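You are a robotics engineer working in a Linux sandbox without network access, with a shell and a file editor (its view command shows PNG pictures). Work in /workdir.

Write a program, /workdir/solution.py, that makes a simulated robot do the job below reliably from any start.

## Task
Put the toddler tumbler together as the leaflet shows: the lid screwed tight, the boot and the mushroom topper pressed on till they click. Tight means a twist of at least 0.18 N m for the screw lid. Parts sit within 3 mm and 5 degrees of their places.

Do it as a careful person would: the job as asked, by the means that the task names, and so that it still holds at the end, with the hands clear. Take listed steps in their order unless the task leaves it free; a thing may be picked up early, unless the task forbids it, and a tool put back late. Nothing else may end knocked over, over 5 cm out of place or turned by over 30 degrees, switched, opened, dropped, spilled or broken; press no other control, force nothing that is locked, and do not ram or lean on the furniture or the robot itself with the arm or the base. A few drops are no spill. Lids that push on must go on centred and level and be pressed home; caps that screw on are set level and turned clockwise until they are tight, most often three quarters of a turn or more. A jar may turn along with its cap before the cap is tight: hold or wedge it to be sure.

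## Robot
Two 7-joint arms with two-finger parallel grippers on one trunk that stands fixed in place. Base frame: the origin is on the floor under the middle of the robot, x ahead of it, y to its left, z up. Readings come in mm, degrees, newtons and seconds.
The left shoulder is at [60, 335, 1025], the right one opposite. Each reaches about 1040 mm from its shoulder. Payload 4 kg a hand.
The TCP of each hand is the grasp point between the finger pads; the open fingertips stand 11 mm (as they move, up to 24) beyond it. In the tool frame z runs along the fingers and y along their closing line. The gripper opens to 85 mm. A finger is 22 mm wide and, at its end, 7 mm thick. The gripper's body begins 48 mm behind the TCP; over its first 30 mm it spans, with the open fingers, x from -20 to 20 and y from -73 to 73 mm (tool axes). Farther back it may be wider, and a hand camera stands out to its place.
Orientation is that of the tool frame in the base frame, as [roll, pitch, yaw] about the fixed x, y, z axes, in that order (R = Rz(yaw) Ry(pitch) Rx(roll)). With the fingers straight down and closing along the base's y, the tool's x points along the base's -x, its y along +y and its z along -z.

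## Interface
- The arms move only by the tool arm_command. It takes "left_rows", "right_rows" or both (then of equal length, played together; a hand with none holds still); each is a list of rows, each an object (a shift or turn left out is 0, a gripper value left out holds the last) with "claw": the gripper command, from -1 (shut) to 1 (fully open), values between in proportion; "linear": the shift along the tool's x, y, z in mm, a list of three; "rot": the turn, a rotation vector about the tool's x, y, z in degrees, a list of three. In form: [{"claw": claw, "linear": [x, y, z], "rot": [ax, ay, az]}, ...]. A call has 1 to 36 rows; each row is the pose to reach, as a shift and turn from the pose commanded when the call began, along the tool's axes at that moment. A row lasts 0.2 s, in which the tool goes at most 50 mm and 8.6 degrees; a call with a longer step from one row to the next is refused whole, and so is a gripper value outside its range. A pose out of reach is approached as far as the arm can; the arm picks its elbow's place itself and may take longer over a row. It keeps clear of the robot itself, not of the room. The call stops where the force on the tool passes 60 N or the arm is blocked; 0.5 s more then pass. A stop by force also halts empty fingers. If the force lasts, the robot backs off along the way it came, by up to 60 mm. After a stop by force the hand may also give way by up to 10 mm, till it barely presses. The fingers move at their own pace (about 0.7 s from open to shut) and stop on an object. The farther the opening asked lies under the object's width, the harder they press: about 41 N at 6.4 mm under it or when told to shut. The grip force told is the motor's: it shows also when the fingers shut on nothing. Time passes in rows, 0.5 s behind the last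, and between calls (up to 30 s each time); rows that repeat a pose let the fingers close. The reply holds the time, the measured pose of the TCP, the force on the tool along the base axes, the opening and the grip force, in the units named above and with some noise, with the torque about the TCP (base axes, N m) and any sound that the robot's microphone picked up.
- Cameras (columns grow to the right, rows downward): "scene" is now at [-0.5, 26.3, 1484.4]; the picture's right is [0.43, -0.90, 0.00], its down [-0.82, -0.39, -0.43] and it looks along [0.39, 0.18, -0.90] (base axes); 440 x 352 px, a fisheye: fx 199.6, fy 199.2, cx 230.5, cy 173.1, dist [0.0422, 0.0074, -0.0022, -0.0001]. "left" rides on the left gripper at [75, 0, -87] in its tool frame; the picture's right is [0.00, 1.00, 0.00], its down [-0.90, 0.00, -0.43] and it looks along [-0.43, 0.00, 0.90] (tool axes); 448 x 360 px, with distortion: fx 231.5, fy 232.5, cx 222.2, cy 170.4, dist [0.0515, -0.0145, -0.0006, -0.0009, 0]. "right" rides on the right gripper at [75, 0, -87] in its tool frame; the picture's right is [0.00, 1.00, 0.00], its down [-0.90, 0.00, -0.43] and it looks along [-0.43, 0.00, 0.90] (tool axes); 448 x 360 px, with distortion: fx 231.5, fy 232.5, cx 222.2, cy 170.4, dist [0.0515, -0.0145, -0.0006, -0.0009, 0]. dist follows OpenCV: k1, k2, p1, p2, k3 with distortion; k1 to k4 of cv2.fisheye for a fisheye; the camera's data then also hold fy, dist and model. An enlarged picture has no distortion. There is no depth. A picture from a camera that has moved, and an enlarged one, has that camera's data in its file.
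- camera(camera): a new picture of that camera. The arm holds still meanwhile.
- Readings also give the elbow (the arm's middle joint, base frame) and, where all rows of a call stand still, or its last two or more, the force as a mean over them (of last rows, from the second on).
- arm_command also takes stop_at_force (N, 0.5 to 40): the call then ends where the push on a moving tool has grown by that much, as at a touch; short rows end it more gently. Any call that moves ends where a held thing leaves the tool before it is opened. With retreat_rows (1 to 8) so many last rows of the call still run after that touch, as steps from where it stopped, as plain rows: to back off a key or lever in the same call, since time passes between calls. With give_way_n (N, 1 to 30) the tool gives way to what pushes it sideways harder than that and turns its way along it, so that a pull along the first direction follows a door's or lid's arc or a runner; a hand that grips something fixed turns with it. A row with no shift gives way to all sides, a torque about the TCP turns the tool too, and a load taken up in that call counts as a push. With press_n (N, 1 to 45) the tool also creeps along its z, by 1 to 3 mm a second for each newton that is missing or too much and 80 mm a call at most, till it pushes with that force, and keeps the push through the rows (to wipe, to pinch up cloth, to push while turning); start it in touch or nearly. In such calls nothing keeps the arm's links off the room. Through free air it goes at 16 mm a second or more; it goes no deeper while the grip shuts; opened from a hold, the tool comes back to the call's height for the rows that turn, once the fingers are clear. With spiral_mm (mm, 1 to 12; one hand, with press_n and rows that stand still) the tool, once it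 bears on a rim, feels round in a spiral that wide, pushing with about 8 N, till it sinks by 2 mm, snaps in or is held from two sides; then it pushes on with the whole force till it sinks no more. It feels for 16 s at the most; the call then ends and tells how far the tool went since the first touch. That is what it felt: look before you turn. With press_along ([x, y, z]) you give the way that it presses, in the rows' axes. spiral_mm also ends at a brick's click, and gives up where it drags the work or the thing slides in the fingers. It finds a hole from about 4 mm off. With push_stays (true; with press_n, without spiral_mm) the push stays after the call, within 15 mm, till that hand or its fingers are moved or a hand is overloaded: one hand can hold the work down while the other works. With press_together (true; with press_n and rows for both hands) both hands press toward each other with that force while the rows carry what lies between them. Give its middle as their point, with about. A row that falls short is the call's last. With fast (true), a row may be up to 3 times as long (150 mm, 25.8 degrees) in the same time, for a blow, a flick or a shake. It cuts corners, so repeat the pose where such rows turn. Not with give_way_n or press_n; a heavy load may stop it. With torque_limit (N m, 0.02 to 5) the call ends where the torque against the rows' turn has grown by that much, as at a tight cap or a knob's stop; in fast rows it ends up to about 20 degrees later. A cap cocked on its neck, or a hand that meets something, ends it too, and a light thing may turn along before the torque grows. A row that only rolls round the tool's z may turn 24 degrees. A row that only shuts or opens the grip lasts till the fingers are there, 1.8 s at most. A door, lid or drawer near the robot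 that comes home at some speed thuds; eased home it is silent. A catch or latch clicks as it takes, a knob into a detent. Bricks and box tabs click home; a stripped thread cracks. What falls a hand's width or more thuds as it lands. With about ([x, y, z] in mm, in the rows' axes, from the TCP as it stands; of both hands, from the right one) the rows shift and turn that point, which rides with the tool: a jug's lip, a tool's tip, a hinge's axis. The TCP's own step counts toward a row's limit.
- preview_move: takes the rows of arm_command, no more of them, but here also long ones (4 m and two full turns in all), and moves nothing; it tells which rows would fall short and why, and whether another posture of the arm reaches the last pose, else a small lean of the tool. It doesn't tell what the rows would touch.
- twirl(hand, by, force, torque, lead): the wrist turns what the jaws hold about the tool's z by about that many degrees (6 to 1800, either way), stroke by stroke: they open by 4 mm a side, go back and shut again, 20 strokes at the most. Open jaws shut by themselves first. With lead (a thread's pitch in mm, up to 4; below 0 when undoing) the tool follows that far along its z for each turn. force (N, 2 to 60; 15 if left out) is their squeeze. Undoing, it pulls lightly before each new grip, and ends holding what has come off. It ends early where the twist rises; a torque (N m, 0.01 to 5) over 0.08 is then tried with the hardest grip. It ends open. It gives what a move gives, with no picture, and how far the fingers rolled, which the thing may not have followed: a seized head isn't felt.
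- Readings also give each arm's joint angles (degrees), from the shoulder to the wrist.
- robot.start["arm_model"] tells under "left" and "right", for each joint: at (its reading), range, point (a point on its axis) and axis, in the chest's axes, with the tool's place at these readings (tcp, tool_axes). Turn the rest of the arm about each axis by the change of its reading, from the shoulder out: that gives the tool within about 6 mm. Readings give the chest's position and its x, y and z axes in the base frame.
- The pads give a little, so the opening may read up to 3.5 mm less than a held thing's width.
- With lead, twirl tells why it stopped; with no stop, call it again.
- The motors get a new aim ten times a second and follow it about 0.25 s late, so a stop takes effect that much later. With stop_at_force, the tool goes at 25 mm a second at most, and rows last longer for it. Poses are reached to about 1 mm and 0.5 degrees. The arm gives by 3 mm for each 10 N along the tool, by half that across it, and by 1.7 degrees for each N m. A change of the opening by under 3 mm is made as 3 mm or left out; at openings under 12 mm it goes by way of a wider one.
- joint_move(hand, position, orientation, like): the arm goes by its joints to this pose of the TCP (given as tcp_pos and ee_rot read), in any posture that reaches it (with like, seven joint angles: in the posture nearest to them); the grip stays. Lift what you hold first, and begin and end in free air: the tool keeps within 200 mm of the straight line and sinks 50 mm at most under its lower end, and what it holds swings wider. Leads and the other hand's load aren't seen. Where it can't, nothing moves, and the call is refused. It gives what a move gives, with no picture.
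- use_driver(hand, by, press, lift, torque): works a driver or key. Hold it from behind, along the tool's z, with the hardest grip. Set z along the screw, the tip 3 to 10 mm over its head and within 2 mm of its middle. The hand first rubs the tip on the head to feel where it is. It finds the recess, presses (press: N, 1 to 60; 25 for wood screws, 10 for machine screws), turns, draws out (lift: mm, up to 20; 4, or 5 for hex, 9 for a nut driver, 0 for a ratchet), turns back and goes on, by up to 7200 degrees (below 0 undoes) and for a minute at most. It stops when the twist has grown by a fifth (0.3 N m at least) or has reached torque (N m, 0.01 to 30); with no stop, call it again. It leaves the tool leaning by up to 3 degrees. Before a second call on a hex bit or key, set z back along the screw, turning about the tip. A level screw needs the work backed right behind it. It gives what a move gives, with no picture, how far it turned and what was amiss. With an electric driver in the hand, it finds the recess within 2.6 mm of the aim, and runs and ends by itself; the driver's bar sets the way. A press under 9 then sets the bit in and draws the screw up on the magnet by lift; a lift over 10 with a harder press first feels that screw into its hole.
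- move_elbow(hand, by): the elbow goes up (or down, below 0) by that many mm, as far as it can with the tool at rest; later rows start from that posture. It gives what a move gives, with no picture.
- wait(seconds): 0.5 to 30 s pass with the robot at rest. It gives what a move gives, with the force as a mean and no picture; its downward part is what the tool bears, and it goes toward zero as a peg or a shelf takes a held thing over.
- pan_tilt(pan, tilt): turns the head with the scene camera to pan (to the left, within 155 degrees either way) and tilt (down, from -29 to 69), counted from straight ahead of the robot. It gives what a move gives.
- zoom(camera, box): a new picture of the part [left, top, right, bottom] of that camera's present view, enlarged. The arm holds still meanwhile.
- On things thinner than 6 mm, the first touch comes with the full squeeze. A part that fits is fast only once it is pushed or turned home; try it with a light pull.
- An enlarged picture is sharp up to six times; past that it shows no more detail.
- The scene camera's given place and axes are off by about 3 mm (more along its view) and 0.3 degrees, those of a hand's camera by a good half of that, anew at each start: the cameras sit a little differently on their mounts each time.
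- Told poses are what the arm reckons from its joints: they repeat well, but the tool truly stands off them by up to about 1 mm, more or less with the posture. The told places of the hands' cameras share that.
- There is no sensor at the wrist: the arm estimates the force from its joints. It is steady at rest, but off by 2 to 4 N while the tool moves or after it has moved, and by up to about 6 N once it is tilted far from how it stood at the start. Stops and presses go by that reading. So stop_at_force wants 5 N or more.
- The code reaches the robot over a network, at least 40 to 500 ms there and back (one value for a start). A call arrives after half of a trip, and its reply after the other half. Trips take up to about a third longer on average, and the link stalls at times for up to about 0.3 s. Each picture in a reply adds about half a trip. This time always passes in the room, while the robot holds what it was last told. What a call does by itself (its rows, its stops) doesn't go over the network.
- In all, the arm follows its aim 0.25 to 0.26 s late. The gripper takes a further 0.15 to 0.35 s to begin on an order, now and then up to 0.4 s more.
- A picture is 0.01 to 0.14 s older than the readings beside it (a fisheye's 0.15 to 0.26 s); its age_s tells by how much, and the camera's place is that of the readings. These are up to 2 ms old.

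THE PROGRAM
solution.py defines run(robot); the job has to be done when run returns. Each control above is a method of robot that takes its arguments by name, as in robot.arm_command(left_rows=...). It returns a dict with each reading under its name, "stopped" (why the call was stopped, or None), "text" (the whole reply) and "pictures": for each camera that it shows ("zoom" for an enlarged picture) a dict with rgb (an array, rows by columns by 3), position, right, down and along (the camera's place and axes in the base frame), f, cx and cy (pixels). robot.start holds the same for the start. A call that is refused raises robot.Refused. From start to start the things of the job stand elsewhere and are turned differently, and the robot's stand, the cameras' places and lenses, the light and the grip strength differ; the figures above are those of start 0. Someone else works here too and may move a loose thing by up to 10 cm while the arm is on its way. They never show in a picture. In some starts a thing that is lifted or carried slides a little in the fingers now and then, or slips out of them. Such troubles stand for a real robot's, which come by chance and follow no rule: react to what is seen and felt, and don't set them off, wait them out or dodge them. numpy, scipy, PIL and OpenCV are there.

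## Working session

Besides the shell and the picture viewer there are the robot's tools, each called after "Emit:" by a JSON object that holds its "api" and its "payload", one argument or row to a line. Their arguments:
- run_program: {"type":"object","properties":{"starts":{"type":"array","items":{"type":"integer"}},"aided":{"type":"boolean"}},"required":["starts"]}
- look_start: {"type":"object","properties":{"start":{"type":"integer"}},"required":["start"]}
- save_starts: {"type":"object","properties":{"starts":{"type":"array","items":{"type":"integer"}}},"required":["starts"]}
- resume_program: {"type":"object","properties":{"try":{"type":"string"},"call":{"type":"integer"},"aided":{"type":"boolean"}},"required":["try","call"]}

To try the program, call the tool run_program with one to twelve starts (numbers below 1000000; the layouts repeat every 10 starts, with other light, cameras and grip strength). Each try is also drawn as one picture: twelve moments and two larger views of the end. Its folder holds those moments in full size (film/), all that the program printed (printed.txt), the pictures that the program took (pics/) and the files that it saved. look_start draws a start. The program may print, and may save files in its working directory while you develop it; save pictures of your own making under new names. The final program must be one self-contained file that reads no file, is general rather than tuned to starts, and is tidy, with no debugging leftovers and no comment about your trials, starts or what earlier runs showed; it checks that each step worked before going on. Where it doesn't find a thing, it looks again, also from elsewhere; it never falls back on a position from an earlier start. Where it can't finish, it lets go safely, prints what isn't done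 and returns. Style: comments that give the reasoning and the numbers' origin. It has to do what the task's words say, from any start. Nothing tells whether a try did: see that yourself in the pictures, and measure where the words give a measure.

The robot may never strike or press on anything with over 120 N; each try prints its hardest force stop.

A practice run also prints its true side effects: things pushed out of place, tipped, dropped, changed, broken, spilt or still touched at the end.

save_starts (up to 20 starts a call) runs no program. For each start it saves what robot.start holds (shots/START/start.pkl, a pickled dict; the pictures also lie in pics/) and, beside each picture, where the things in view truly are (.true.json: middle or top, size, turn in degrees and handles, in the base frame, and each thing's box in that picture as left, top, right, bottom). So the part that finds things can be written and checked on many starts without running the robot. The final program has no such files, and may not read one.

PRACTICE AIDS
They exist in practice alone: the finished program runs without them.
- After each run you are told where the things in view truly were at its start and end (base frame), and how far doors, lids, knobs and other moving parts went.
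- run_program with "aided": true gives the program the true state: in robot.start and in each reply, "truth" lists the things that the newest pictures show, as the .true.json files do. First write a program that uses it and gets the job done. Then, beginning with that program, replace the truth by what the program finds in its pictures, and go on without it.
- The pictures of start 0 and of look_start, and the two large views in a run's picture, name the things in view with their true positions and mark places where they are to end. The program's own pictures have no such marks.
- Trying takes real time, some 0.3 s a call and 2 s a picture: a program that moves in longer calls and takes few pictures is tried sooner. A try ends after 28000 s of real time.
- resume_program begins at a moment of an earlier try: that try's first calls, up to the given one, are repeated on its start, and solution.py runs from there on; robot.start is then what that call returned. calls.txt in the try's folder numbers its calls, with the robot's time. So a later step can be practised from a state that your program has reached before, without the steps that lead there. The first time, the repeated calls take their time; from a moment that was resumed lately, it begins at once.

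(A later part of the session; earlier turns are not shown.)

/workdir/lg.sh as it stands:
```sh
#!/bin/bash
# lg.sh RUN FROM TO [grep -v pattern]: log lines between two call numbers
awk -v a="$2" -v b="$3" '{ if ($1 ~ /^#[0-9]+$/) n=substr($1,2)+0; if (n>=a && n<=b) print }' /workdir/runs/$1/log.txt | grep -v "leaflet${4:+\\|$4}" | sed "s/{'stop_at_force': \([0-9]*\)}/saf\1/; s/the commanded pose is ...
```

```bash
cd /workdir && cat src/f_handle.py
```

```text
# ---------------------------------------------------------------------- finding and fetching

Grip = namedtuple("Grip", "cost width past frame")
Plan = namedtuple("Plan", "hand width run opening posture")
BACK = 75.0  # the hand starts this far back along its fingers, where its camera sees the part
SPARE = 18.0  # and opens this much wider than the part; half as much where it is crowded


def pinch(cost, width, past, frame):
    """A grip from a frame's +z side, along its y; the fingertips reach past its origin."""
    return Grip(cost, width, past, frame @ DOWN @ shift(z=past - fingertip(width)))


def round_grips(width, past, *choices):
    """Grips across a round part: height, the hand's tilt from the part's axis, and cost.

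    With a negative tilt the hand's camera rides underneath, and sees more of the seat. The large
    tilts are for a part that has fallen over.
    """
    return [pinch(cost, width, past, shift(z=height) @ turn(Y, tilt)) for height, tilt, cost in choices]


def small_grips(width, past, height):
    return round_grips(width, past, *[(height, tilt, (abs(tilt + 15) / 45) ** 1.5)
                                      for tilt in (-20, 0, -40, 20, 40, *range(60, 141, 10),
                                                   *range(-60, -141, -10))])


def ring_grips():
    """Across a handle: at its root, where the pads just fit, or else where it hangs down."""
    grips = []
    for side, flip in product((0, 180), (0, 180)):
        for tilt in (-120, -90, -70, -55, -40, -25, -10, 10, 25, 40, 55, 70, 90, 120):
            # Flipped, the camera looks away from the ring.
            frame = turn(Z, side) @ shift(x=43.5) @ turn(X, tilt) @ turn(Z, flip)
            grips.append(pinch((abs(abs(tilt) - 30) / 35) ** 2 + flip / 150, 8.2, 10, frame))
        for tilt in (-90, -70, -50, 50, 70, 90):
            frame = turn(Z, side) @ shift(64, 0, -22) @ turn(Y, -10) @ turn(Z, 90 + flip)
            grips.append(pinch(2.0, 8.2, 10, frame @ turn(Y, tilt)))
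    return grips


GRIPS = {
    "boot": small_grips(65, 8, 18),
    # The palm has to clear the mouth, so the steeper grips sit higher.
    "tumbler": round_grips(58, 14, (80, 65, 0), (80, -65, 0.2), (75, 80, 0.5), (100, 50, 0.5),
                           (100, -50, 0.5), (100, 30, 1), (100, -30, 1), (100, 0, 1), (75, 95, 2),
                           (70, 115, 3), (70, -115, 3)),
    "ring": ring_grips(),
    "lid": small_grips(57, 7, 12),
    "straw": round_grips(8, 10, *[(170, tilt, (abs(tilt + 25) / 60) ** 2)
                                  for tilt in (-90, -75, -60, -45, -30, -15, 0, 20, 45, 75, 90)]),
    "topper": small_grips(29, 8, 14),
}
# Silicone parts are squeezed by only so much: a full grip would squash them out of shape.
SQUEEZE = {"boot": 8.0, "topper": 6.0}
# Tilts at which a part can be let go on the table. A hand turns a small part by some 110 degrees
# at a time, so one that has fallen on its head is first laid on its side.
SET_DOWN = {"boot": (0, 20, 40, 90), "tumbler": (0, 90), "ring": (66.8,), "lid": (0, 20, 40, 90),
            "straw": (90,), "topper": (0, 15, 65, 70, 75)}
FIXTURES = ("leaflet", "stand", "holder")


def surround(points, margin):
    return corners(points.min(0) - margin, points.max(0) + margin)


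def crowding(room):
    return (max(22 - room, 0) / 12) ** 2


class Handler(Rig):
    """Finds things on the table, picks them up and puts them down."""

    def __init__(self, robot):
        super().__init__(robot)
        self.seated = []  # the parts that make up the cup so far
        self.perched = set()  # parts that rest askew on the cup
        self.fumbles = 0  # goes at fitting the part that is held

    def bodies(self, but=()):
        """All the things as they are taken to be, for a fit to tell what hides what."""
        return ([Body(SHAPES[name], T) for name, T in self.things.items() if name not in but]
                + [Body(SHAPES[load.name], load.pose, None, hand)
                   for hand, load in self.loads.items() if load.name not in but])

    def find(self, views, name, guesses, doubt, carrier=None, least=0.5):
        """The best pose of a thing that is fitted from each of some guesses, if it shows."""
        bodies = [Body(SHAPES[name], T, doubt, carrier) for T in guesses]
        for body in bodies:
            fit(views, [body] + self.bodies([name]))
        best = max(bodies, key=lambda body: body.support(least))
        return best.pose if best.shows(least) else None

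    def shift_cup(self, by):
        for name in self.seated + list(self.perched):
            self.things[name] = shift(*by[:2]) @ self.things[name]

    def find_cup(self, view, known):
        """Follow the half-built cup if it has been moved, and its handles if it was turned."""
        cup = search(view, "cup", known, self.edges)
        if cup is not None and norm((cup - self.things["boot"])[:2, 3]) > 10:
            self.shift_cup((cup - self.things["boot"])[:3, 3])
            if "ring" in self.seated:
                turns = [self.things["ring"] @ turn(Z, yaw) for yaw in range(0, 180, 10)]
                ring = self.find([view], "ring", turns, (0, 0, 0, 0, 0, 6), least=0.3)
                self.things["ring"] = turns[0] if ring is None else ring

    def take_stock(self, view, names):
        """Update the named things from a view. One that doesn't show keeps its last place."""
        cup = self.seated + list(self.perched) if len(self.seated) > 1 or self.perched else []
        known = {load.name: self.tool[hand] @ load.pose for hand, load in self.loads.items()}
        known.update({name: T for name, T in self.things.items() if name not in (*names, *cup)})
        if "tumbler" in self.seated and "boot" in names:
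            self.find_cup(view, known)
        known.update({name: self.things[name] for name in cup})
        # Plain things come first, as they cover up what might pass for the faint, white lid.
        for name in FIXTURES + ("tumbler", "boot", "ring", "topper", "straw", "lid"):
            if name in names and name not in known:
                T = None
                if name == "straw" and "holder" in self.things:
                    T = self.find([view], name, [self.things["holder"] @ shift(z=STRAW_IN_HOLDER)],
                                  (1, 1, 0, 1, 1, 0), least=0.4)
                if T is None:
                    T = search(view, name, known, self.edges)
                if T is not None:
                    known[name] = self.things[name] = T

    def survey(self, wanted):
        """Look over the table from the head, and with a hand for what is hidden from there."""
        view = self.view("scene", *[corners((470, y - 230, TABLE), (1050, y + 230, TABLE))
                                    for y in (410, 0, -410)])
        if self.room.pop("unseen", None):
            self.edges = table_edges(view)
        self.take_stock(view, FIXTURES + PARTS)
        for x, y in product((600, 800), (0, 260, -260, 460, -460)):
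            missing = [name for name in wanted if name not in self.things and not self.holding(name)]
            if not missing:
                break
            options = [(0, hand, [tool]) for hand in HANDS if hand not in self.loads
                       for _, tool in self.viewpoints(hand, (x, y, TABLE), (340,), (55, 70))]
            try:
                hand, _ = self.go(options, "look over the table")
            except Setback:
                continue
            self.take_stock(self.view(hand, shift(x, y, TABLE)[:3, 3] + circle(170, 0)), missing)
            self.park(hand)

    def holding(self, name):
        return next((hand for hand, load in self.loads.items() if load.name == name), None)

    def on_table(self, name):
        return apply(self.things[name], SHAPES[name].points)[:, 2].min() < TABLE + 3

    def look_closely(self, hand, name):
        """Measure a loose part with a hand's camera; tells whether it lay about as thought."""
        old, shape = self.things[name], SHAPES[name]
        view = self.view(hand, surround(apply(old, shape.points), 25))
        if self.on_table(name):
            others = {other: T for other, T in self.things.items() if other != name}
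            new = search(view, name, others, self.edges)
        else:
            new = self.find([view], name, [old], (4, 4, 0.5, 0.7, 0.7, 0))
        if new is None:
            del self.things[name]
            self.perched.discard(name)
            raise Setback(f"the {name} is no longer where it was")
        by = (apply(new, shape.middle) - apply(old, shape.middle)) * (1, 1, 0)
        same = norm(by) < 15 and norm(rotvec(inv(old) @ new)) < 12
        if same and name not in self.perched:
            # That much is the head camera's error, and the neighbours share it.
            self.offset["scene"] += by @ camera_pose(self.lens["scene"])[:3, :3]
            for other in self.things:
                if other not in self.seated or len(self.seated) == 1:
                    self.things[other] = shift(*by) @ self.things[other]
        self.things[name] = new
        return same

    def picks(self, name, grip, lift):
        """The free ways to take a part with a grip: cost, [start, grip, lifted] and opening."""
        T, shape = self.things[name], SHAPES[name]
        if name == "ring":
            spins = [0]
        elif abs(T[2, 2]) > 0.95:
            spins = range(0, 360, 20)
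        else:  # about the axis of a lying part: the closing line level, or slanted for more reach
            spins = [heading(T[2]) + side + slant for side in (0, 180) for slant in (0, -12, 12, -24, 24)]
        for spin in spins:
            tool = T @ turn(Z, spin) @ grip.frame
            for spare in (SPARE, SPARE / 2) if tool[2, 2] < -0.2 else ():
                # Open or shut, the fingertips stay 1.5 mm over the table.
                balls = np.vstack([hand_balls(grip.width + spare), hand_balls(grip.width)[:24]])
                lowest = (apply(tool, balls[:, :3])[:, 2] - balls[:, 3]).min()
                short = max(TABLE + 1.5 - lowest, 0) / -tool[2, 2]
                at = tool @ shift(z=-short)
                run = [at @ shift(z=-BACK), at, shift(z=lift) @ at]
                clear = distance(shape.solids, apply(inv(T) @ at, balls[:-24, :3])) - balls[:-24, 3]
                if short > grip.past - 1.5 or clear.min() < 1:
                    continue
                room = self.run_room(run, balls[:-24], (name, "table"))
                if room > 2.5:
                    yield (crowding(room) + short / 5 + (angle(at[:3, 2], -Z) / 60) ** 4
                           + abs(at[2, 1]) * (name != "ring") + (spare < SPARE)), run, grip.width + spare
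                    break

    def placings(self, name, held, width, goals, rise):
        """The free ways to set a load down: cost, hand and [above, down, backed off]."""
        wide, options = hand_balls(width + SPARE), []
        for cost, goal in goals:
            tool = goal @ inv(held)
            run = [shift(z=rise) @ tool, tool, tool @ shift(z=-BACK)]
            if self.hand_room(run[1:], wide, self.things).min() > 1:
                room = self.run_room(run, wide, (name, "table"))
                # A hand that leans over to the other's side leaves that no place to look from.
                options += [(cost + crowding(room) + 4 * max(side * tool[1, 2] + 0.15, 0), hand, run)
                            for hand, side in zip(HANDS, (1, -1)) if room > 2]
        return options

    def plan(self, name, goals, rise):
        """The hand, run, opening and posture that best suit both the picking and a goal."""
        skin = apply(self.things[name], SHAPES[name].skin)
        lift = next((z for z in (45, 75, 110) if self.room_at(skin + z * Z, skip=[name]).min() > 22), 200)
        least, best = np.inf, None

        def postures(hand, options):
            return [(cost + extra, first, last, rest) for cost, *rest in options if cost < least
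                    for ways in [self.ways(hand, rest[0])] if ways for first, last, extra in zip(*ways)]

        for grip in sorted(GRIPS[name], key=lambda grip: grip.cost):
            picks = list(self.picks(name, grip, lift)) if grip.cost < least else []
            held = inv(turn(Z, 0 if name == "ring" else 90) @ grip.frame)
            placings = self.placings(name, held, grip.width, goals, rise) if picks else []
            for hand in HANDS:
                starts = placings and hand not in self.loads and postures(hand, picks)
                ends = starts and postures(hand, [(c, run) for c, h, run in placings if h == hand])
                if ends:
                    (costs, firsts, lasts, rest), (more, arrivals, _, _) = zip(*starts), zip(*ends)
                    # The less the joints turn with the load, the shorter and lower its way.
                    total = (np.add.outer(costs, more) + cdist(lasts, arrivals) / 150).min(1)
                    total += grip.cost + norm(firsts - self.joints[hand], axis=1) / 500
                    total += self.whim(1) + self.whim(len(total))
                    i = total.argmin()
                    if total[i] < least:
                        least, best = total[i], Plan(hand, grip.width, *rest[i], firsts[i])
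        return best

    def fetch(self, name, goals, rise):
        """Pick a part up in a way that lets it go to one of the goals; False if there is none."""
        for _ in range(3):
            plan = self.plan(name, goals, rise)
            if plan is None:
                return False
            self.park(OTHER[plan.hand])
            self.grip(plan.hand, plan.opening)
            if not self.travel(plan.hand, plan.run[0], plan.posture):
                raise Setback(f"no free way to the {name}")
            grip = inv(self.things[name]) @ plan.run[1]
            if self.look_closely(plan.hand, name):
                self.take(name, plan, self.things[name] @ grip)
                return True
        raise Setback(f"the {name} keeps moving")

    def last_look(self, hand, name, tool):
        """Make sure that a part is still there, just before the fingers go round it."""
        view = self.view(hand, apply(tool, corners((-35, -45, -10), (35, 45, 30))))
        if self.find([view], name, [self.things[name]], (1.5, 1.5, 1, 1, 1, 1), least=0.4) is None:
            raise Setback(f"the {name} was moved at the last moment")

    def take(self, name, plan, tool):
        hand, width, lift = plan.hand, plan.width, (plan.run[2] - plan.run[1])[2, 3]
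        with self.visit(hand, plan.opening):
            if not self.move(hand, tool @ shift(z=-35), 5, stop_at_force=9):
                self.last_look(hand, name, tool)
                self.move(hand, tool, 4, stop_at_force=9)
            if norm((self.tool[hand] - tool)[:3, 3]) > 4:
                raise Setback(f"the fingers met something on their way to the {name}")
            squeeze = SQUEEZE.get(name, 0)
            self.grip(hand, width - squeeze if squeeze else 0)
            # The pads give by up to 3.5 mm, and a rod that lies askew reads wider.
            if not (self.gripping[hand] and -4.7 - squeeze < self.opening[hand] - width < 5):
                raise Setback(f"the fingers didn't close on the {name}")
            held = inv(self.tool[hand]) @ self.things.pop(name)
            if name != "ring":
                # The fingers centre a round part; its x is taken along their closing line.
                held = shift(y=-held[1, 3]) @ held @ turn(Z, heading(held[1]))
            self.loads[hand], self.fumbles = Load(name, held, self.opening[hand]), 0
            self.perched.discard(name)
            self.move(hand, shift(z=lift) @ self.tool[hand], 12)

    def carry(self, hand, goals, rise):
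        """Bring a load over the best of its goals; gives the run down and back off."""
        name, held, opening = self.loads[hand]
        options = self.placings(name, held, opening + SQUEEZE.get(name, 0), goals, rise)
        return self.go([o for o in options if o[1] == hand], f"bring the {name} to its place")[1]

    def lower(self, hand, tool):
        """Go down to a tool pose and 3 mm on, or till something bears; tells the height left."""
        end = shift(z=-3) @ tool
        while (self.tool[hand] - end)[2, 3] > 1.5:
            # In short stretches, each from the measured pose, so that no drift adds up. The
            # force is off by up to 4 N in motion, and the stop comes 0.25 s late.
            left = max((self.tool[hand] - end)[2, 3] - 45, 0)
            if self.move(hand, shift(z=left) @ end, 2, stop_at_force=7) or not left:
                break
        return (self.tool[hand] - tool)[2, 3]

    def withdraw(self, hand, load):
        """Open the fingers from a load, and take them back."""
        self.grip(hand, load.opening + SQUEEZE.get(load.name, 0) + SPARE)
        self.move(hand, self.tool[hand] @ shift(z=-BACK), 15)
        self.booked[hand] = []

    def release(self, hand):
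        load = self.loads.pop(hand)
        self.things[load.name] = self.tool[hand] @ load.pose
        self.withdraw(hand, load)

    def site_cost(self, name, places):
        """How badly places on the table suit a part: for reach, and for room all round."""
        near, far = np.sort([norm(places[:, :2] - arm.shoulder[:2], axis=1)
                             for arm in self.arms.values()], axis=0)
        # An upright hand over the topper reaches 670 mm from its shoulder. Both work at the boot.
        size = SHAPES[name].radius
        faults = [(near - 630) / 25, (far - 700) / 40 * (name == "boot"),
                  (self.edges[0] + 55 + size - places[:, 0]) / 25]
        for other, T in self.things.items():
            if other != name:
                tall = other in ("straw", "stand", "leaflet", "boot")
                gap = distance(SHAPES[other].solids, apply(inv(T), places + 20 * Z)) - size
                faults.append((95 - gap) / 30 if tall else (35 - gap) / 12)
        return (np.maximum(faults, 0) ** 2).sum(0)

    def clear_spots(self, name, hands=HANDS):
        """Goals for putting a part down within each hand's reach, the more upright the better."""
        places = np.array(list(product(range(520, 721, 15), range(-450, 451, 15), [TABLE])))
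        costs = (self.site_cost(name, places) + norm(places[:, :2] - (590, 0), axis=1) / 300
                 + self.whim(len(places)))
        best = {(costs + np.maximum(norm(places[:, :2] - self.arms[hand].shoulder[:2], axis=1) - 660, 0)
                 / 20).argmin() for hand in hands}
        shape = SHAPES[name]
        rests = [(tilt, shape.on_table(turn(X, side * tilt) @ shift(*-shape.middle)))
                 for tilt in SET_DOWN[name] for side in ((1, -1) if tilt else (1,))]
        return [(costs[i] + tilt / 20, shift(*places[i, :2]) @ turn(Z, yaw) @ rest)
                for i, (tilt, rest), yaw in product(best, rests, range(0, 360, 20))]

    def put_down(self, hand):
        self.lower(hand, self.carry(hand, self.clear_spots(self.loads[hand].name, [hand]), 40)[1])
        self.release(hand)

    def relocate(self, name):
        """Move a part to a clear spot or, if it is hemmed in, the nearest loose part instead."""
        def gap(other):
            return norm(self.things[other][:3, 3] - self.things[name][:3, 3])

        if not self.holding(name):
            near = sorted((other for other in PARTS if other in self.things and self.on_table(other)
                           and other not in self.seated + [name] and gap(other) < 180), key=gap)
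            if not any(self.fetch(part, self.clear_spots(part), 40) for part in [name] + near):
                raise Setback(f"neither hand can get at the {name}")
        self.put_down(next(iter(self.loads)))
```

```bash
cd /workdir && cat src/g_fit.py src/h_job.py
```

```text
# ------------------------------------------------------------------ setting parts on the cup

GAP = 12.0  # a part is lined up this far over the mouth of its mate
APPROACH = 30.0  # and arrives this much higher still
IN_HAND = (2.5, 0.7, 2.5, 1.5, 4, 1.5)  # a load shifts along the pads and turns between them
MAX_FUMBLES = 3  # after so many goes with one grip, a part is put down and taken anew


def upper_part(name, T, margin):
    """A region round the top 90 mm of a part, which is all that shows of it on the cup."""
    points = apply(T, SHAPES[name].skin)
    return surround(points[points[:, 2] > points[:, 2].max() - 90], margin)


class Fitter(Handler):
    """Lines a held part up with its mate by sight, sets it on and sees that it sits."""

    def __init__(self, robot):
        super().__init__(robot)
        self.watcher = None  # the hand whose camera is trained on the cup

    def seat(self, name):
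        """Where a part rests when it has just been put on, before it is pressed or screwed."""
        base = self.things["boot"][:2, 3]
        return shift(*base, TABLE + SEAT[name] + LID_LOOSE * (name == "lid"))

    def mouth(self, name):
        mate, height = MATE[name]
        return apply(self.things[mate], height * Z)

    def rise(self, name):
        return self.mouth(name)[2] + GAP + APPROACH - self.seat(name)[2, 3]

    def watch(self, hands, point, bodies, across=np.zeros(2)):
        """Train a hand's camera on a point, to see some bodies there and along a direction."""
        options = []
        for hand in hands:
            centres, radii = self.arm_balls(OTHER[hand])
            balls = centres[radii > 0], radii[radii > 0]
            for eye, tool in self.viewpoints(hand, point, (200, 270), (15, 30, 45)):
                away = norm(eye[:3, 3] - point)
                sight = Sight(eye, 2 * away, (100, 80), (200, 160), self.tool, balls)
                shown = [len(outline(sight, body, bodies)[0]) for body in bodies if body.doubt]
                cost = 3 * (unit(eye[:2, 2]) @ across) ** 2 + away / 200 - eye[2, 2]
                options.append((cost, shown, hand, [tool]))
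        most = np.max([option[1] for option in options], axis=0) + 1 if options else 1
        self.watcher, _ = self.go([(cost + 3 * (1 - min(shown / most)), hand, run)
                                   for cost, shown, hand, run in options], "look at the cup")

    def measure(self, hand, good):
        """Fit a load and its mate in pictures from both hands, till their offset is sure."""
        name, held, _ = self.loads[hand]
        mate, mouth, other = MATE[name][0], self.mouth(name), OTHER[hand]
        T = self.tool[hand] @ held
        points = np.vstack([apply(T, SHAPES[name].skin), apply(self.things[mate], SHAPES[mate].skin)])
        region = surround(points[(points[:, 2] > mouth[2] - 45) & (points[:, 2] < T[2, 3] + 55)], 10)
        views = [self.view(hand, region, doubt=0.5)]
        if self.watcher == other:
            views.append(self.view(other, region, doubt=1.5))
        while True:
            lean = 1.0 * (mate == "straw")
            load = Body(SHAPES[name], held, IN_HAND, hand)
            seat = Body(SHAPES[mate], self.things[mate], (3, 3, 0.5, lean, lean, 0))
            bodies = [load, seat] + self.bodies([name, mate])
            fit(views, bodies)
            offset = load.errors(views[0], mouth) - seat.errors(views[0], mouth)
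            directions, doubts, _ = np.linalg.svd(offset[:2])
            if len(views) == 3 or len(views) > 1 and doubts[0] < good:
                break
            self.watch([other], (mouth + T[:3, 3]) / 2, bodies, directions[:, 0])
            views.append(self.view(other, region, doubt=1.5))
        if not load.shows():
            self.find_load(hand)
            raise Setback(f"the {name} has shifted in the fingers")
        if not seat.shows():
            for camera in HANDS:
                self.take_stock(self.view(camera, apply(self.things["boot"], circle(150, 0))), ["boot"])
            raise Setback(f"the {mate} isn't where it was")
        self.loads[hand] = self.loads[hand]._replace(pose=load.pose)
        if norm(rotvec(inv(held) @ load.pose)) > 10:  # the way down was planned for another grip
            raise Setback(f"the {name} has turned in the fingers")
        seat.pose[2, 3] = self.things[mate][2, 3]  # the table sets that
        if mate != "straw":
            self.shift_cup((seat.pose - self.things[mate])[:3, 3])
        self.things[mate] = seat.pose

    def find_load(self, hand):
        """Look for a load that has moved in the fingers by more than a single fit can follow."""
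        load = self.loads[hand]
        region = surround(apply(self.tool[hand] @ load.pose, SHAPES[load.name].skin), 25)
        moves = ([turn(Y, a) for a in range(-40, 41, 8)] + [turn(X, a) for a in (-16, -8, 8, 16)]
                 + [shift(x, 0, z) for x, z in product((-10, 0, 10), repeat=2) if x or z])
        T = self.find([self.view(camera, region, doubt=0.7) for camera in HANDS], load.name,
                      [move @ load.pose for move in moves], IN_HAND, hand)
        if T is None:
            self.fumbles = MAX_FUMBLES
        else:
            self.loads[hand] = load._replace(pose=T)

    def upright(self, hand, height):
        """The tool pose that holds a load upright, on its mate's axis, at a height."""
        name, held, _ = self.loads[hand]
        now = self.tool[hand] @ held
        return shift(*self.mouth(name)[:2], height) @ swing(now[:3, 2], Z) @ pose(now[:3, :3]) @ inv(held)

    def line_up(self, hand):
        """Measure and move by turns, till the move is no more than the joints' own scatter."""
        name = self.loads[hand].name
        for round_ in range(5):
            self.measure(hand, 0.5 if round_ else 1.2)
            tool, held = self.upright(hand, self.mouth(name)[2] + GAP), self.loads[hand].pose
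            miss = inv(self.tool[hand] @ held) @ tool @ held
            self.settle(hand, tool, held[:3, 3])
            if norm(miss[:2, 3]) < 1 + 0.3 * round_ and abs(miss[2, 3]) < 3 and norm(rotvec(miss)) < 2:
                return
        raise Setback(f"the {name} won't line up")

    def set_on(self, hand):
        name = self.loads[hand].name
        for _ in range(3):
            self.line_up(hand)
            above = self.tool[hand]
            if self.lower(hand, self.upright(hand, self.seat(name)[2, 3])) < 4:
                return
            self.move(hand, above, 8)
        raise Setback(f"the {name} doesn't go on")

    def insert(self, name, goals):
        hand = self.holding(name)
        self.park(OTHER[hand])
        self.watcher, self.fumbles = None, self.fumbles + 1
        self.carry(hand, goals, self.rise(name))
        load = self.loads[hand]
        try:
            self.set_on(hand)
        except Setback:
            if hand in self.loads:  # otherwise it has slipped out, and may have dropped into place
                raise
        load = self.loads.pop(hand, load)
        T = self.tool[hand] @ load.pose
        self.withdraw(hand, load)
        self.confirm(name, T)

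    def confirm(self, name, T):
        """See, from where the hands are, that a part left about at pose T sits in its place."""
        self.seated = [part for part in self.seated if part != name]
        self.things.pop(name, None)
        seat = self.seat(name) @ turn(Z, heading(T[:, 0]))
        views = [self.view(hand, upper_part(name, seat, 20), doubt=0.7) for hand in HANDS]
        askew = [seat @ shift(z=up) @ turn(axis, tilt) for up, tilt in ((6, 10), (16, 6), (16, 20))
                 for axis in (X, Y, -X, -Y)]
        for guesses in ([T], [seat] + askew):
            found = self.find(views, name, guesses, (2, 2, 2, 2, 2, 4 * (name == "ring")))
            if found is not None:
                break
        else:
            raise Setback(f"the {name} isn't on the cup")
        self.things[name] = found
        # A part that has missed its seat rides 10 mm or more too high, or is tilted.
        if (found - seat)[2, 3] > 4.5 or angle(found[:3, 2], Z) > 6:
            self.perched.add(name)
            raise Setback(f"the {name} sits askew")
        self.seated.append(name)
        if name not in ("straw", "topper"):  # these may lean; the others mark the cup's axis
            axis = upper_part(name, found, 0).mean(0) if name == "tumbler" else found[:3, 3]
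            for part in self.seated:
                upright = turn(Z, heading(self.things[part][:, 0]))
                self.things[part] = shift(*axis[:2], self.things[part][2, 3]) @ upright

    def inspect(self, name):
        """Go and see whether a part is in its place."""
        T = self.things.get(name, self.seat(name))
        self.watch(HANDS, upper_part(name, T, 0).mean(0),
                   [Body(SHAPES[name], T, IN_HAND)] + self.bodies([name]))
        self.confirm(name, T)


# ----------------------------------------------------------------------------------- the job

# Where the fingertips press: their opening, and the height of that face on the part. They stand on
# the tumbler's rim (radius 20 to 24), on the lid beside the topper, or shut on the topper's crown.
PRESS_ON = {"tumbler": (37.0, 136.0), "lid": (40.0, 22.8), "topper": (0.0, 27.0)}
TIGHT = 0.36  # twice the twist asked for, as the wrists' estimate is off by 0.1 N m or so
STROKE = 90  # the lid is turned a quarter at a time: that much wrist travel is always to be had
LID_OPEN = 68  # the fingers' opening round the 57 mm lid
GOES = 8  # at each step


class Job(Fitter):
    def __init__(self, robot):
        super().__init__(robot)
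        self.done = []

    def overhead(self, hands, height, opening, turns=(0,)):
        """Runs for an upright hand that comes down the cup's axis to a height, and turns there."""
        crown = upper_part(self.seated[-1], self.things[self.seated[-1]], 0)[:, 2].max()
        above = max(45, crown + 20 + fingertip(opening) - height)
        balls, options = hand_balls(opening), []
        for yaw in range(0, 360, 15):
            tool = shift(*self.things["boot"][:2, 3], height) @ turn(Z, yaw) @ DOWN
            run = [shift(z=above) @ tool] + [tool @ turn(Z, by) for by in turns]
            for hand in hands:
                room = self.run_room(run, balls, self.seated, OTHER[hand])
                if room > 0:
                    options.append((crowding(room), hand, run))
        return options

    def recentre(self, hand, name):
        """Measure the cup's place by one of its parts, with the hand that is about to go there."""
        view = self.view(hand, upper_part(name, self.things[name], 15))
        T = self.find([view], name, [self.things[name]], (3, 3, 0.3, 0, 0, 0))
        if T is None:
            raise Setback(f"the {name} isn't where it was")
        self.shift_cup((T - self.things[name])[:3, 3])

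    def press(self, name):
        """Press on a part with the fingertips, straight down and ever harder, till it sounds."""
        opening, top = PRESS_ON[name]
        height = TABLE + SEAT[name] + top + fingertip(opening)
        hand, run = self.go(self.overhead(HANDS, height, opening), f"press the {name}")
        self.recentre(hand, name)
        tool = pose(run[1][:3, :3], (*apply(self.things[name], top * Z)[:2], height))
        sounds = self.sounds
        with self.visit(hand, opening):
            self.settle(hand, shift(z=8) @ tool)
            if abs(self.lower(hand, tool)) > 6:
                raise Setback(f"the fingertips didn't come down on the {name}")
            touch = self.tool[hand]
            for force in range(13, 46, 4):
                if self.sounds > sounds:
                    return
                # The arm yields sideways as it pushes, which would tip the cup: steer against it.
                drift = (inv(self.tool[hand]) @ touch)[:3, 3] * (0.5, 0.5, 0)
                self.rows(hand, [{"linear": drift.tolist()}] * 5, press_n=force)
            if self.sounds == sounds:  # press_n ends at 45 N, and 2.5 mm more add 8 N
                self.rows(hand, [{"linear": [0, 0, 2.5]}] * 3)

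    def click_home(self, places, snaps):
        """Press at some places in turn, till so many snap fits have been heard to hold."""
        for name in places:
            if self.snaps < snaps:
                self.press(name)
        if self.snaps < snaps:
            raise Setback(f"the {places[0]} didn't click home")

    def holders(self):
        """What it costs each hand to hold the tumbler, for the other one has to reach the lid."""
        tool = shift(*self.things["boot"][:2, 3], TABLE + SEAT["lid"] + 30) @ DOWN
        return {hand: self.cheapest([(0, OTHER[hand], [shift(z=55) @ tool @ turn(Z, yaw)])
                                     for yaw in (-90, 0, 90)]) for hand in HANDS}

    def holds(self, holders, ring, skews=(-15, 0, 15)):
        """Runs for a hand that takes the tumbler from the side, between the ring's handles."""
        things, self.things = self.things, {**self.things, "ring": ring}
        options, balls = [], hand_balls(70)
        for side, skew, (height, dip) in product((90, -90), skews, ((50, 15), (65, 8), (80, 5), (80, 12))):
            frame = shift(*ring[:2, 3], TABLE + height) @ turn(Z, heading(ring[:, 0]) + side + skew)
            tool = pinch(0, 58, 12, frame @ turn(Y, 90 - dip)).frame
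            run = [tool @ shift(z=-BACK), tool]
            room = self.run_room(run, balls, ("tumbler", "boot", "lid"))
            # Its camera has to stay under the hand that turns the lid.
            crown = apply(tool, (80, 0, -94))[2] - TABLE
            if room > 3:
                options += [(cost + crowding(room) + max(crown - 140, 0) / 25, hand, run)
                            for hand, cost in holders.items()]
        self.things = things
        return options

    def seats(self, name):
        """Goals for a part on the cup. The ring's handles must leave a way to hold the tumbler."""
        goals = [(0, self.seat(name) @ turn(Z, yaw)) for yaw in range(0, 360, 20)]
        if name != "ring":
            return goals
        holders = self.holders()
        costs = [min(self.cheapest(self.holds(holders, T, (0,))), 50) for _, T in goals[:9]]
        return [(cost - min(costs), T) for cost, (_, T) in zip(2 * costs, goals)]

    def lid_grip(self):
        """The tool's place for turning the lid: the tips stay 5 mm over its foot and the ring."""
        return self.things["lid"][:3, 3] + (5 + fingertip(57)) * Z

    @contextmanager
    def hands_on_lid(self):
        """One hand holds the tumbler; gives the other, over the lid, and its turn for a stroke."""
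        self.clear_hands()
        holder, run = self.go(self.holds(self.holders(), self.things["ring"]), "hold the tumbler")
        grip = inv(self.seat("tumbler")) @ run[1]
        self.recentre(holder, "tumbler")
        with self.visit(holder, 70):
            if self.move(holder, self.seat("tumbler") @ grip, 4, stop_at_force=9):
                raise Setback("the holding hand met something")
            self.grip(holder, 0)
            if abs(self.opening[holder] - 58) > 4:
                raise Setback("the tumbler isn't held")
            self.booked[holder] = []
            hand, run = self.go(self.overhead([OTHER[holder]], self.lid_grip()[2], LID_OPEN, (0, STROKE)),
                                "turn the lid")
            self.recentre(hand, "lid")
            with self.visit(hand, LID_OPEN):
                self.settle(hand, pose(run[1][:3, :3], self.lid_grip()))
                yield hand, run[1][:3, :3]

    def stroke(self, hand, start, by, opening):
        """Grip the lid, turn it along its thread and let go; gives the twist at the end.

        The pads slipping is what limits the twist. A stop by torque would spring back, against
        the thread.
        """
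        self.move(hand, pose(start, self.lid_grip()), 10, 22)
        self.settle(hand, pose(start, self.lid_grip()))
        self.grip(hand, opening)
        lid = self.things["lid"]
        height = np.clip(lid[2, 3] - TABLE - PITCH * by / 360, SEAT["lid"], SEAT["lid"] + LID_LOOSE)
        sink, lid[2, 3] = lid[2, 3] - TABLE - height, TABLE + height
        self.move(hand, self.tool[hand] @ shift(z=sink) @ turn(Z, by), 10, 10)
        # Both wrists feel the twist. What goes when the fingers open is free of their bias.
        twist = self.twist[hand] - self.twist[OTHER[hand]]
        self.grip(hand, LID_OPEN)
        return (twist - self.twist[hand] + self.twist[OTHER[hand]]) / 2

    def tighten(self):
        """Turn the lid till two strokes running end tight: twice the thread's two turns at most."""
        with self.hands_on_lid() as (hand, start):
            # Asked 5.5 mm under the lid's width, the pads slip at about 0.5 N m, which does no
            # harm. If they slip too early, they get a firmer grip.
            twist, opening = 0, 51.5
            for _ in range(16):
                last, twist = twist, self.stroke(hand, start, 25 if twist > TIGHT else STROKE, opening)
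                if min(last, twist) > TIGHT:
                    return True
                opening -= 0.7 * (TIGHT / 2 < twist < TIGHT)
        return False

    def unscrew(self):
        """Undo the lid by more than the thread's two turns; strokes that slip don't count."""
        with self.hands_on_lid() as (hand, start):
            free = 0
            for _ in range(20):
                free += self.stroke(hand, start @ turn(Z, STROKE)[:3, :3], -STROKE, 0) > -TIGHT
                if free == 10:
                    self.perched.add(self.seated.pop())
                    return

    def screw(self):
        tight = self.tighten()
        self.confirm("lid", self.things["lid"])
        if self.things["lid"][2, 3] > TABLE + SEAT["lid"] + 3:
            self.unscrew()
            raise Setback("the lid has jammed or missed its thread")
        if not tight:
            raise Setback("the lid isn't tight yet")

    def straighten(self):
        """The straw has play in the lid, and pressing may leave it leaning: ease it upright."""
        opening = 29 + SPARE
        height = TABLE + SEAT["topper"] + 8 + fingertip(29)
        hand, run = self.go(self.overhead(HANDS, height, opening), "look at the topper")
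        for _ in range(4):
            lid, topper = (Body(SHAPES[name], self.things[name], (3, 3, 0.3, 0, 0, 0))
                           for name in ("lid", "topper"))
            view = self.view(hand, np.vstack([upper_part(name, self.things[name], 10)
                                              for name in ("lid", "topper")]))
            fit([view], [lid, topper] + self.bodies(["lid", "topper"]))
            if not (lid.shows() and topper.shows()):
                raise Setback("the topper isn't where it was")
            hole, cap = apply(lid.pose, 30 * Z), apply(topper.pose, 16 * Z)
            if norm((cap - hole)[:2]) < 1.5:
                return
            with self.visit(hand, opening):
                self.settle(hand, pose(run[1][:3, :3], (*cap[:2], height)))
                self.grip(hand, 29 - SQUEEZE["topper"])
                self.move(hand, shift(*hole) @ swing(cap - hole, Z) @ shift(*-hole) @ self.tool[hand], 1, 1)
        raise Setback("the straw stays leaning")

    def site_boot(self):
        """The cup is built where the boot stands, if that leaves both hands reach and room."""
        for _ in range(3):
            boot = self.things["boot"]
            if boot[2, 2] > 0.95 and self.site_cost("boot", boot[None, :3, 3])[0] < 1.5 + self.setbacks:
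                return
            self.relocate("boot")
            self.clear_hands()
            self.survey(["boot"])
        raise Setback("the boot has no good place")

    def install(self, name):
        for hand, load in list(self.loads.items()):
            if load.name != name or name == "boot" or self.fumbles >= MAX_FUMBLES:
                self.put_down(hand)
        if name in ("boot", "tumbler") and not self.loads:
            self.site_boot()
        if name == "boot":
            self.seated = [name]
            return
        if not self.holding(name) and not self.fetch(name, self.seats(name), self.rise(name)):
            self.relocate(name)
            raise Setback(f"the {name} had to be laid down afresh")
        self.insert(name, self.seats(name))

    def step(self, name):
        """One step of the leaflet, from wherever an earlier go at it has left things."""
        self.survey(FIXTURES + PARTS if name == "boot" else (name, "boot"))
        if "boot" not in self.things and not self.holding("boot"):
            raise Setback("the boot can't be found")
        if name in self.seated[1:] or name not in self.things and not self.holding(name):
            self.inspect(name)
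        else:
            self.install(name)
        self.clear_hands()
        if name == "tumbler":
            self.click_home(["tumbler"], 1)
        elif name == "lid":
            self.screw()
        elif name == "topper":
            # If the boot has popped off meanwhile, it is pressed home again by way of the lid.
            self.click_home(["topper", "lid"], 2)
            self.straighten()

    def prepare(self):
        self.call("pan_tilt", pan=0, tilt=48)  # the whole of the table within reach is in view
        self.lens["scene"] = self.call("camera", camera="scene")["pictures"]["scene"]
        for hand in HANDS:
            self.calibrate(hand)

    def let_go(self):
        """Put down what is held: at a clear spot or, with no way to one, right below the hand."""
        for hand in list(self.loads):
            if self.setbacks < GOES / 2:
                self.put_down(hand)
            else:
                self.lower(hand, shift(z=TABLE - self.tool[hand][2, 3]) @ self.tool[hand])
                self.release(hand)
        self.clear_hands()

    def attempt(self, action, *arguments):
        """Do something, afresh after each setback; False if it never works."""
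        for setbacks in range(GOES):
            self.setbacks = setbacks
            try:
                self.clear_hands()
                action(*arguments)
                return True
            except Setback as setback:
                print(f"Setback: {setback}.")
        return False

    def work(self):
        for name in PARTS[len(self.done):]:
            if not self.attempt(self.step, name):
                break
            self.done.append(name)
        self.attempt(self.let_go)
        left = PARTS[len(self.done):]
        print(f"Not done: {', '.join(left)}." if left else "The tumbler is put together.")


def run(robot):
    job = Job(robot)
    job.attempt(job.prepare)
    job.work()
```

```bash
cd /workdir && cat dev_hooks.py && cat build.sh && cat summ.py && ls runs | tail -12 && ls runs/028_start6 | head -50
```

```text
# ============================================================ development hooks (not shipped)
import time as _t, traceback as _tb, builtins as _bi, pickle as _pk, os as _os
np.set_printoptions(precision=2, suppress=True, linewidth=200)
_LOG = open('log.txt', 'w', buffering=1)
def log(*a): _LOG.write(' '.join(map(str, a)) + '\n')
def print(*a): log('PRINT', *a); _bi.print(*a)
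_NAMES = {"silicone boot": "boot", "toddler tumbler": "tumbler", "handle ring": "ring", "screw lid": "lid",
         "drinking straw": "straw", "mushroom topper": "topper", "straw holder": "holder", "wooden stand": "stand", "leaflet": "leaflet"}
_S = {'n': 0, 'time': 0, 'truth': {}, 'pic': 0, 'depth': 0, 'fits': None, 'job': None}
def _mid(name, T): return apply(T, (0, 0, -34) if name == 'ring' else SHAPES[name].middle)
def _tr(name):
    t = _S['truth'].get(name)
    return '' if not t else f"TRUE {t['centre']} tilt {t['tilt']} yaw {t['yaw']}"
_call = Rig.call
def call(self, control, **a):
    _S['job'] = self
    orig = getattr(self.robot, control)
    class R:
        Refused = self.robot.Refused
    box = {}
    def wrapped(**kw):
        box['r'] = orig(**kw); return box['r']
    robot, self.robot = self.robot, R
    setattr(R, control, staticmethod(wrapped))
    try:
        return _call(self, control, **a)
    finally:
        self.robot = robot
        r = box.get('r') or {}
        _S['n'] += bool(r)
        if not r: log('      REFUSED', control, {k: np.round(v).tolist() if k in ('position', 'orientation', 'like') else str(v)[:100] for k, v in a.items()})
        for t in r.get('truth') or []:
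            n = _NAMES.get(t['name'])
            if n:
                o = _S['truth'].get(n)
                if o and norm(np.subtract(o['centre'], t['centre'])) > 6 and n not in [l.name for l in self.loads.values()] and n not in self.seated:
                    log('      !! moved', n, o['centre'], '->', t['centre'], t['tilt'])
                _S['truth'][n] = t
        for hh, l in self.loads.items():
            t = next((t for t in r.get('truth') or [] if _NAMES.get(t['name']) == l.name), None)
            if t:
                now = apply(inv(self.tool[hh]), t['centre']); key, old = _S.get('inhand', (None, None))
                if key == (hh, l.name) and norm(now - old) > 2.2: log('      !! slid', l.name, now - old, 'tilt', t['tilt'], 'at', t['centre'])
                _S['inhand'] = (hh, l.name), now
        if not self.loads: _S.pop('inhand', None)
        if 'left_tcp_pos' in r:
            _S['time'] = r['time_s']
            h = a.get('hand') or ('left' if 'left_rows' in a else 'right')
            ex = [x for x in r['text'].split('\n') if x.startswith(('heard', 'left the', 'went'))]
            opts = {k: v for k, v in a.items() if k not in ('left_rows', 'right_rows', 'hand', 'position', 'orientation', 'like')}
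            rows = a.get(h + '_rows')
            what = '' if rows is None else f"claw{(rows[0]['claw']+1)*42.5:.0f}" if 'claw' in rows[0] else f"x{len(rows)}"
            if 'like' in a: what = f"dev{np.abs(np.subtract(r[h + '_joint angles'], a['like'])).max():.0f}"
            log(f"      #{_S['n']} {r['time_s']} {control[:5]} {h[0]} {what} {opts or ''} p{r[h+'_tcp_pos']} F{r[h+'_contact_force']} T{r[h+'_ft_torque'][2]}/{r[OTHER[h]+'_ft_torque'][2]} op{r[h+'_opening']}/{r[h+'_grip_force']}", (r['stopped'] or '')[:110], *ex)
Rig.call = call
_fit = fit
def fit(views, bodies):
    start = [b.pose for b in bodies]
    _fit(views, bodies)
    _S['fits'] = (views, bodies, start)
def _draw(tag):
    views, bodies, start = _S['fits']
    ims = []
    for view in views:
        im = view.rgb.copy()
        for b in bodies:
            if b.doubt is None: continue
            pts, n, c = outline(view, b, bodies)
            if len(pts) < 4: continue
            uv = view.project(apply(b.place(view), pts)); miss, sc = find_edges(view, uv, n, c, 0, 2.5)
            for p, m, s in zip(uv, miss, sc):
                cv2.circle(im, tuple(p.round().astype(int).tolist()), 1, (0, 255, 0) if s > .15 and abs(m) < 1.5 else (255, 0, 255), -1)
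        ims.append(cv2.resize(im, (448, 360)))
    _S['pic'] += 1
    cv2.imwrite(f"v{_S['pic']:03d}_{tag}.jpg", np.hstack(ims)[:, :, ::-1])
    with open(f"v{_S['pic']:03d}_{tag}.pkl", 'wb') as f:
        nm = {id(s): n for n, s in SHAPES.items()}
        _pk.dump(([(v.rgb, v.camera, v.f, v.centre, v.frames, v.balls, v.doubt) for v in views],
                  [(nm.get(id(b.shape)), p, b.doubt, b.carrier) for b, p in zip(bodies, start)], dict(_S['truth'])), f)
    if tag == 'measure' and len(bodies) > 1 and bodies[1].pivot is not None:
        at = apply(bodies[0].place(views[0]), np.zeros(3)); o = bodies[0].errors(views[0], at) - bodies[1].errors(views[0], at)
        log('    doubts', np.linalg.svd(o[:2])[1], len(views))
    for b, p in zip(bodies, start):
        if b.doubt is not None:
            n = nm.get(id(b.shape)); P = b.place(views[0])
            if n in _NAMES.values():
                log(f"    v{_S['pic']} {n} mid {_mid(n, P)} tilt {angle(P[:3,2], Z):.1f} moved {apply(b.pose, b.shape.middle) - apply(p, b.shape.middle)} rot {rotvec(b.pose @ inv(p))} seen {np.array(b.seen).round(2).tolist()}", _tr(n))
def _wrap(cls, name, after=None):
    f = getattr(cls, name, None)
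    if f is None: return
    def g(self, *a, **k):
        t0 = _t.process_time(); _S['fits'] = None
        log(' ' * _S['depth'] + f">{name}", *[x for x in a if isinstance(x, (str, int, float))], f"t={_S['time']} #{_S['n']}")
        if name in ('step', 'insert', 'screw', 'press', 'straighten'):
            d = {k: v for k, v in self.__dict__.items() if k not in ('robot', 'arms', 'room', 'loads', 'lens')}
            d['lens'] = {c: {**p, 'rgb': np.broadcast_to(np.uint8(0), p['rgb'].shape).shape} for c, p in self.lens.items()}
            _pk.dump((d, {h: tuple(l) for h, l in self.loads.items()}, 'unseen' in self.room, _S['start'], _S['n']), open(f"state_{_S['n']}.pkl", 'wb'))
        _S['depth'] += 1; r = None
        try:
            r = f(self, *a, **k); return r
        finally:
            _S['depth'] -= 1
            if after: after(self, r, *a)
            if _t.process_time() - t0 > 3: log(' ' * _S['depth'] + f"<{name} cpu {_t.process_time() - t0:.1f}")
    setattr(cls, name, g)
def _pic(tag): return lambda self, r, *a: _S['fits'] and _draw(tag)
def _after_survey(self, r, *a):
    log('   ', ' | '.join(f"{n} {_mid(n, T).round().astype(int).tolist()}" + (f" e{(_mid(n, T) - _S['truth'][n]['centre']).round().astype(int).tolist()}" if n in _S['truth'] and n != 'leaflet' else '') for n, T in self.things.items()), np.round(self.edges))
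def _after_plan(self, r, name, *a):
    if r:
        G = inv(self.things[name]) @ r[2][1]
        log('    plan', r[0], 'tool z', r[2][1][:3, 2], 'in part: z', G[:3, 2], 'x', G[:3, 0], 'at', G[:3, 3], 'lift', (r[2][2] - r[2][1])[2, 3].round(), 'open', r[3], 'q', r[4].round())
    else: log('    NO PLAN')
for _n in ('step', 'fetch', 'take', 'carry', 'insert', 'press', 'screw', 'relocate', 'put_down', 'release', 'lower', 'watch', 'tighten', 'inspect', 'site_boot'): _wrap(Job, _n)
for _n in ('measure', 'confirm', 'recentre', 'last_look', 'straighten', 'find_load'): _wrap(Job, _n, _pic(_n))
_stroke = Job.stroke
def stroke(self, *a):
    r = _stroke(self, *a); log('    TWIST', round(r, 2), a[2:]); return r
Job.stroke = stroke
_find = Handler.find
def find(self, views, name, guesses, doubt, carrier=None, least=0.5):
    r = _find(self, views, name, guesses, doubt, carrier, least)
    if len(guesses) > 1 and r is not None: _find(self, views, name, [r], doubt, carrier, least)
    return r
Handler.find = find
def _after_look(self, r, hand, name):
    if _S['fits']:
        views, bodies, start = _S['fits']
        if name in self.things:
            b = Body(SHAPES[name], self.things[name], (1,) * 6); b.seen = [(0, 0)]
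            _S['fits'] = views, [b] + bodies[1:], [b.pose] + start[1:]
        _draw('look')
_wrap(Job, 'look_closely', _after_look)
_wrap(Job, 'survey', _after_survey); _wrap(Job, 'plan', _after_plan)
_run = run
def run(robot):
    t0 = _t.time()
    try:
        if 'RESUME' in globals():
            d, loads, unseen, start, _S['n'] = _pk.load(open('/workdir/' + RESUME, 'rb'))
            job = Job.__new__(Job); World.__init__(job, start); _S['start'] = start
            job.__dict__.update(globals().get('DEFAULTS', {})); job.__dict__.update(d); job.robot = robot
            for p in job.lens.values(): p['rgb'] = np.zeros(p['rgb'], np.uint8)
            job.loads = {h: Load(*l) for h, l in loads.items()}
            if not unseen: job.room.pop('unseen')
            globals().get('GO', Job.work)(job)
        else:
            _S['start'] = {k: robot.start[k] for k in ('arm_model', 'chest axes', 'chest position')}
            _run(robot)
    except Exception: log(_tb.format_exc()); _bi.print('CRASH', _tb.format_exc()[-400:])
    log('END', ' | '.join(f"{n} {_S['truth'][n]['centre']} {_S['truth'][n]['tilt']}" for n in PARTS if n in _S['truth']))
    log('real', round(_t.time() - t0), 'cpu', round(_t.process_time()), 'sim', _S['time'], 'calls', _S['n'])
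#!/bin/bash
# ./build.sh -> dev build; ./build.sh final -> clean build; extra files are appended to a dev build
cd /workdir
cat src/[a-z]_*.py > solution.py
if [ "$1" != final ]; then cat dev_hooks.py "$@" >> solution.py; fi
python3 -m py_compile solution.py && wc -l solution.py
import sys,re,glob
for d in sys.argv[1:]:
  for d in sorted(glob.glob(f'/workdir/runs/{d}_*')):
    L=open(d+'/log.txt').read().split('\n'); out=[]; tw=[]; low=[]; grips=0
    for l in L:
        if '!!' in l: out.append(re.sub(r' +',' ',l.strip())[3:70])
        if 'PRINT' in l and 'put together' not in l or 'Error' in l: out.append(l.strip().replace('PRINT ','').replace('Setback: ','*')[:100])
        if 'REFUSED' in l: out.append('R')
        if 'heard' in l: out.append('['+l.split()[0]+' '+(re.findall(r"press_n': (\d+)",l) or [''])[0]+l.split('heard:')[1][:25]+']')
        if 'stopped' in l and 'force on the tool cha' not in l: out.append(l.split()[0]+' '+l[l.index('stopped')+14:][:70])
        m=re.search(r'dev(\d+)',l)
        if m and int(m.group(1))>20: out.append(l.split()[0]+' '+m.group(0))
        if 'TWIST' in l: tw.append(float(l.split()[1]))
        if '>find_load' in l or '>inspect' in l: out.append(l.split()[0])
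        if 'LEAN' in l: out.append(l.strip())
        m=re.search(r'v(\d+) (\w+) mid.*seen (\[.*?\]\])',l)
        if m:
            s=eval(m.group(3)); n=sum(a for a,b in s)
            if n and (sum(a*b for a,b in s)/n<0.62 or n<45): low.append(f'v{m.group(1)}{m.group(2)[:4]}:{n:.0f}/{sum(a*b for a,b in s)/n:.2f}')
    print(d.split('/')[-1],L[-2].replace('calls','n') if len(L)>1 else '','tw',len(tw),tw[-3:],'low',*low); print('   ',' ; '.join(out))
023_start0
024_start0
024_start4
024_start6
024_start9
025_start4
026_start4
027_start4
028_start0
028_start4
028_start6
028_start9
calls.txt
film
film.png
log.txt
pics
printed.txt
solution.py
state_113.pkl
state_12.pkl
state_127.pkl
state_149.pkl
state_218.pkl
state_230.pkl
state_251.pkl
state_26.pkl
state_263.pkl
state_284.pkl
state_292.pkl
state_31.pkl
state_39.pkl
state_52.pkl
state_72.pkl
state_86.pkl
state_9.pkl
state_98.pkl
v001_look.jpg
v001_look.pkl
v002_last_look.jpg
v002_last_look.pkl
v003_look.jpg
v003_look.pkl
v004_last_look.jpg
v004_last_look.pkl
v005_measure.jpg
v005_measure.pkl
v006_measure.jpg
v006_measure.pkl
v007_confirm.jpg
v007_confirm.pkl
v008_recentre.jpg
v008_recentre.pkl
v009_look.jpg
v009_look.pkl
v010_last_look.jpg
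v010_last_look.pkl
v011_measure.jpg
v011_measure.pkl
v012_measure.jpg
v012_measure.pkl
v013_confirm.jpg
```

```bash
cd /workdir && W=220 ./lg.sh runs/028_start6 20 75
```

```text
awk: fatal: cannot open file `/workdir/runs/runs/028_start6/log.txt' for reading: No such file or directory
```

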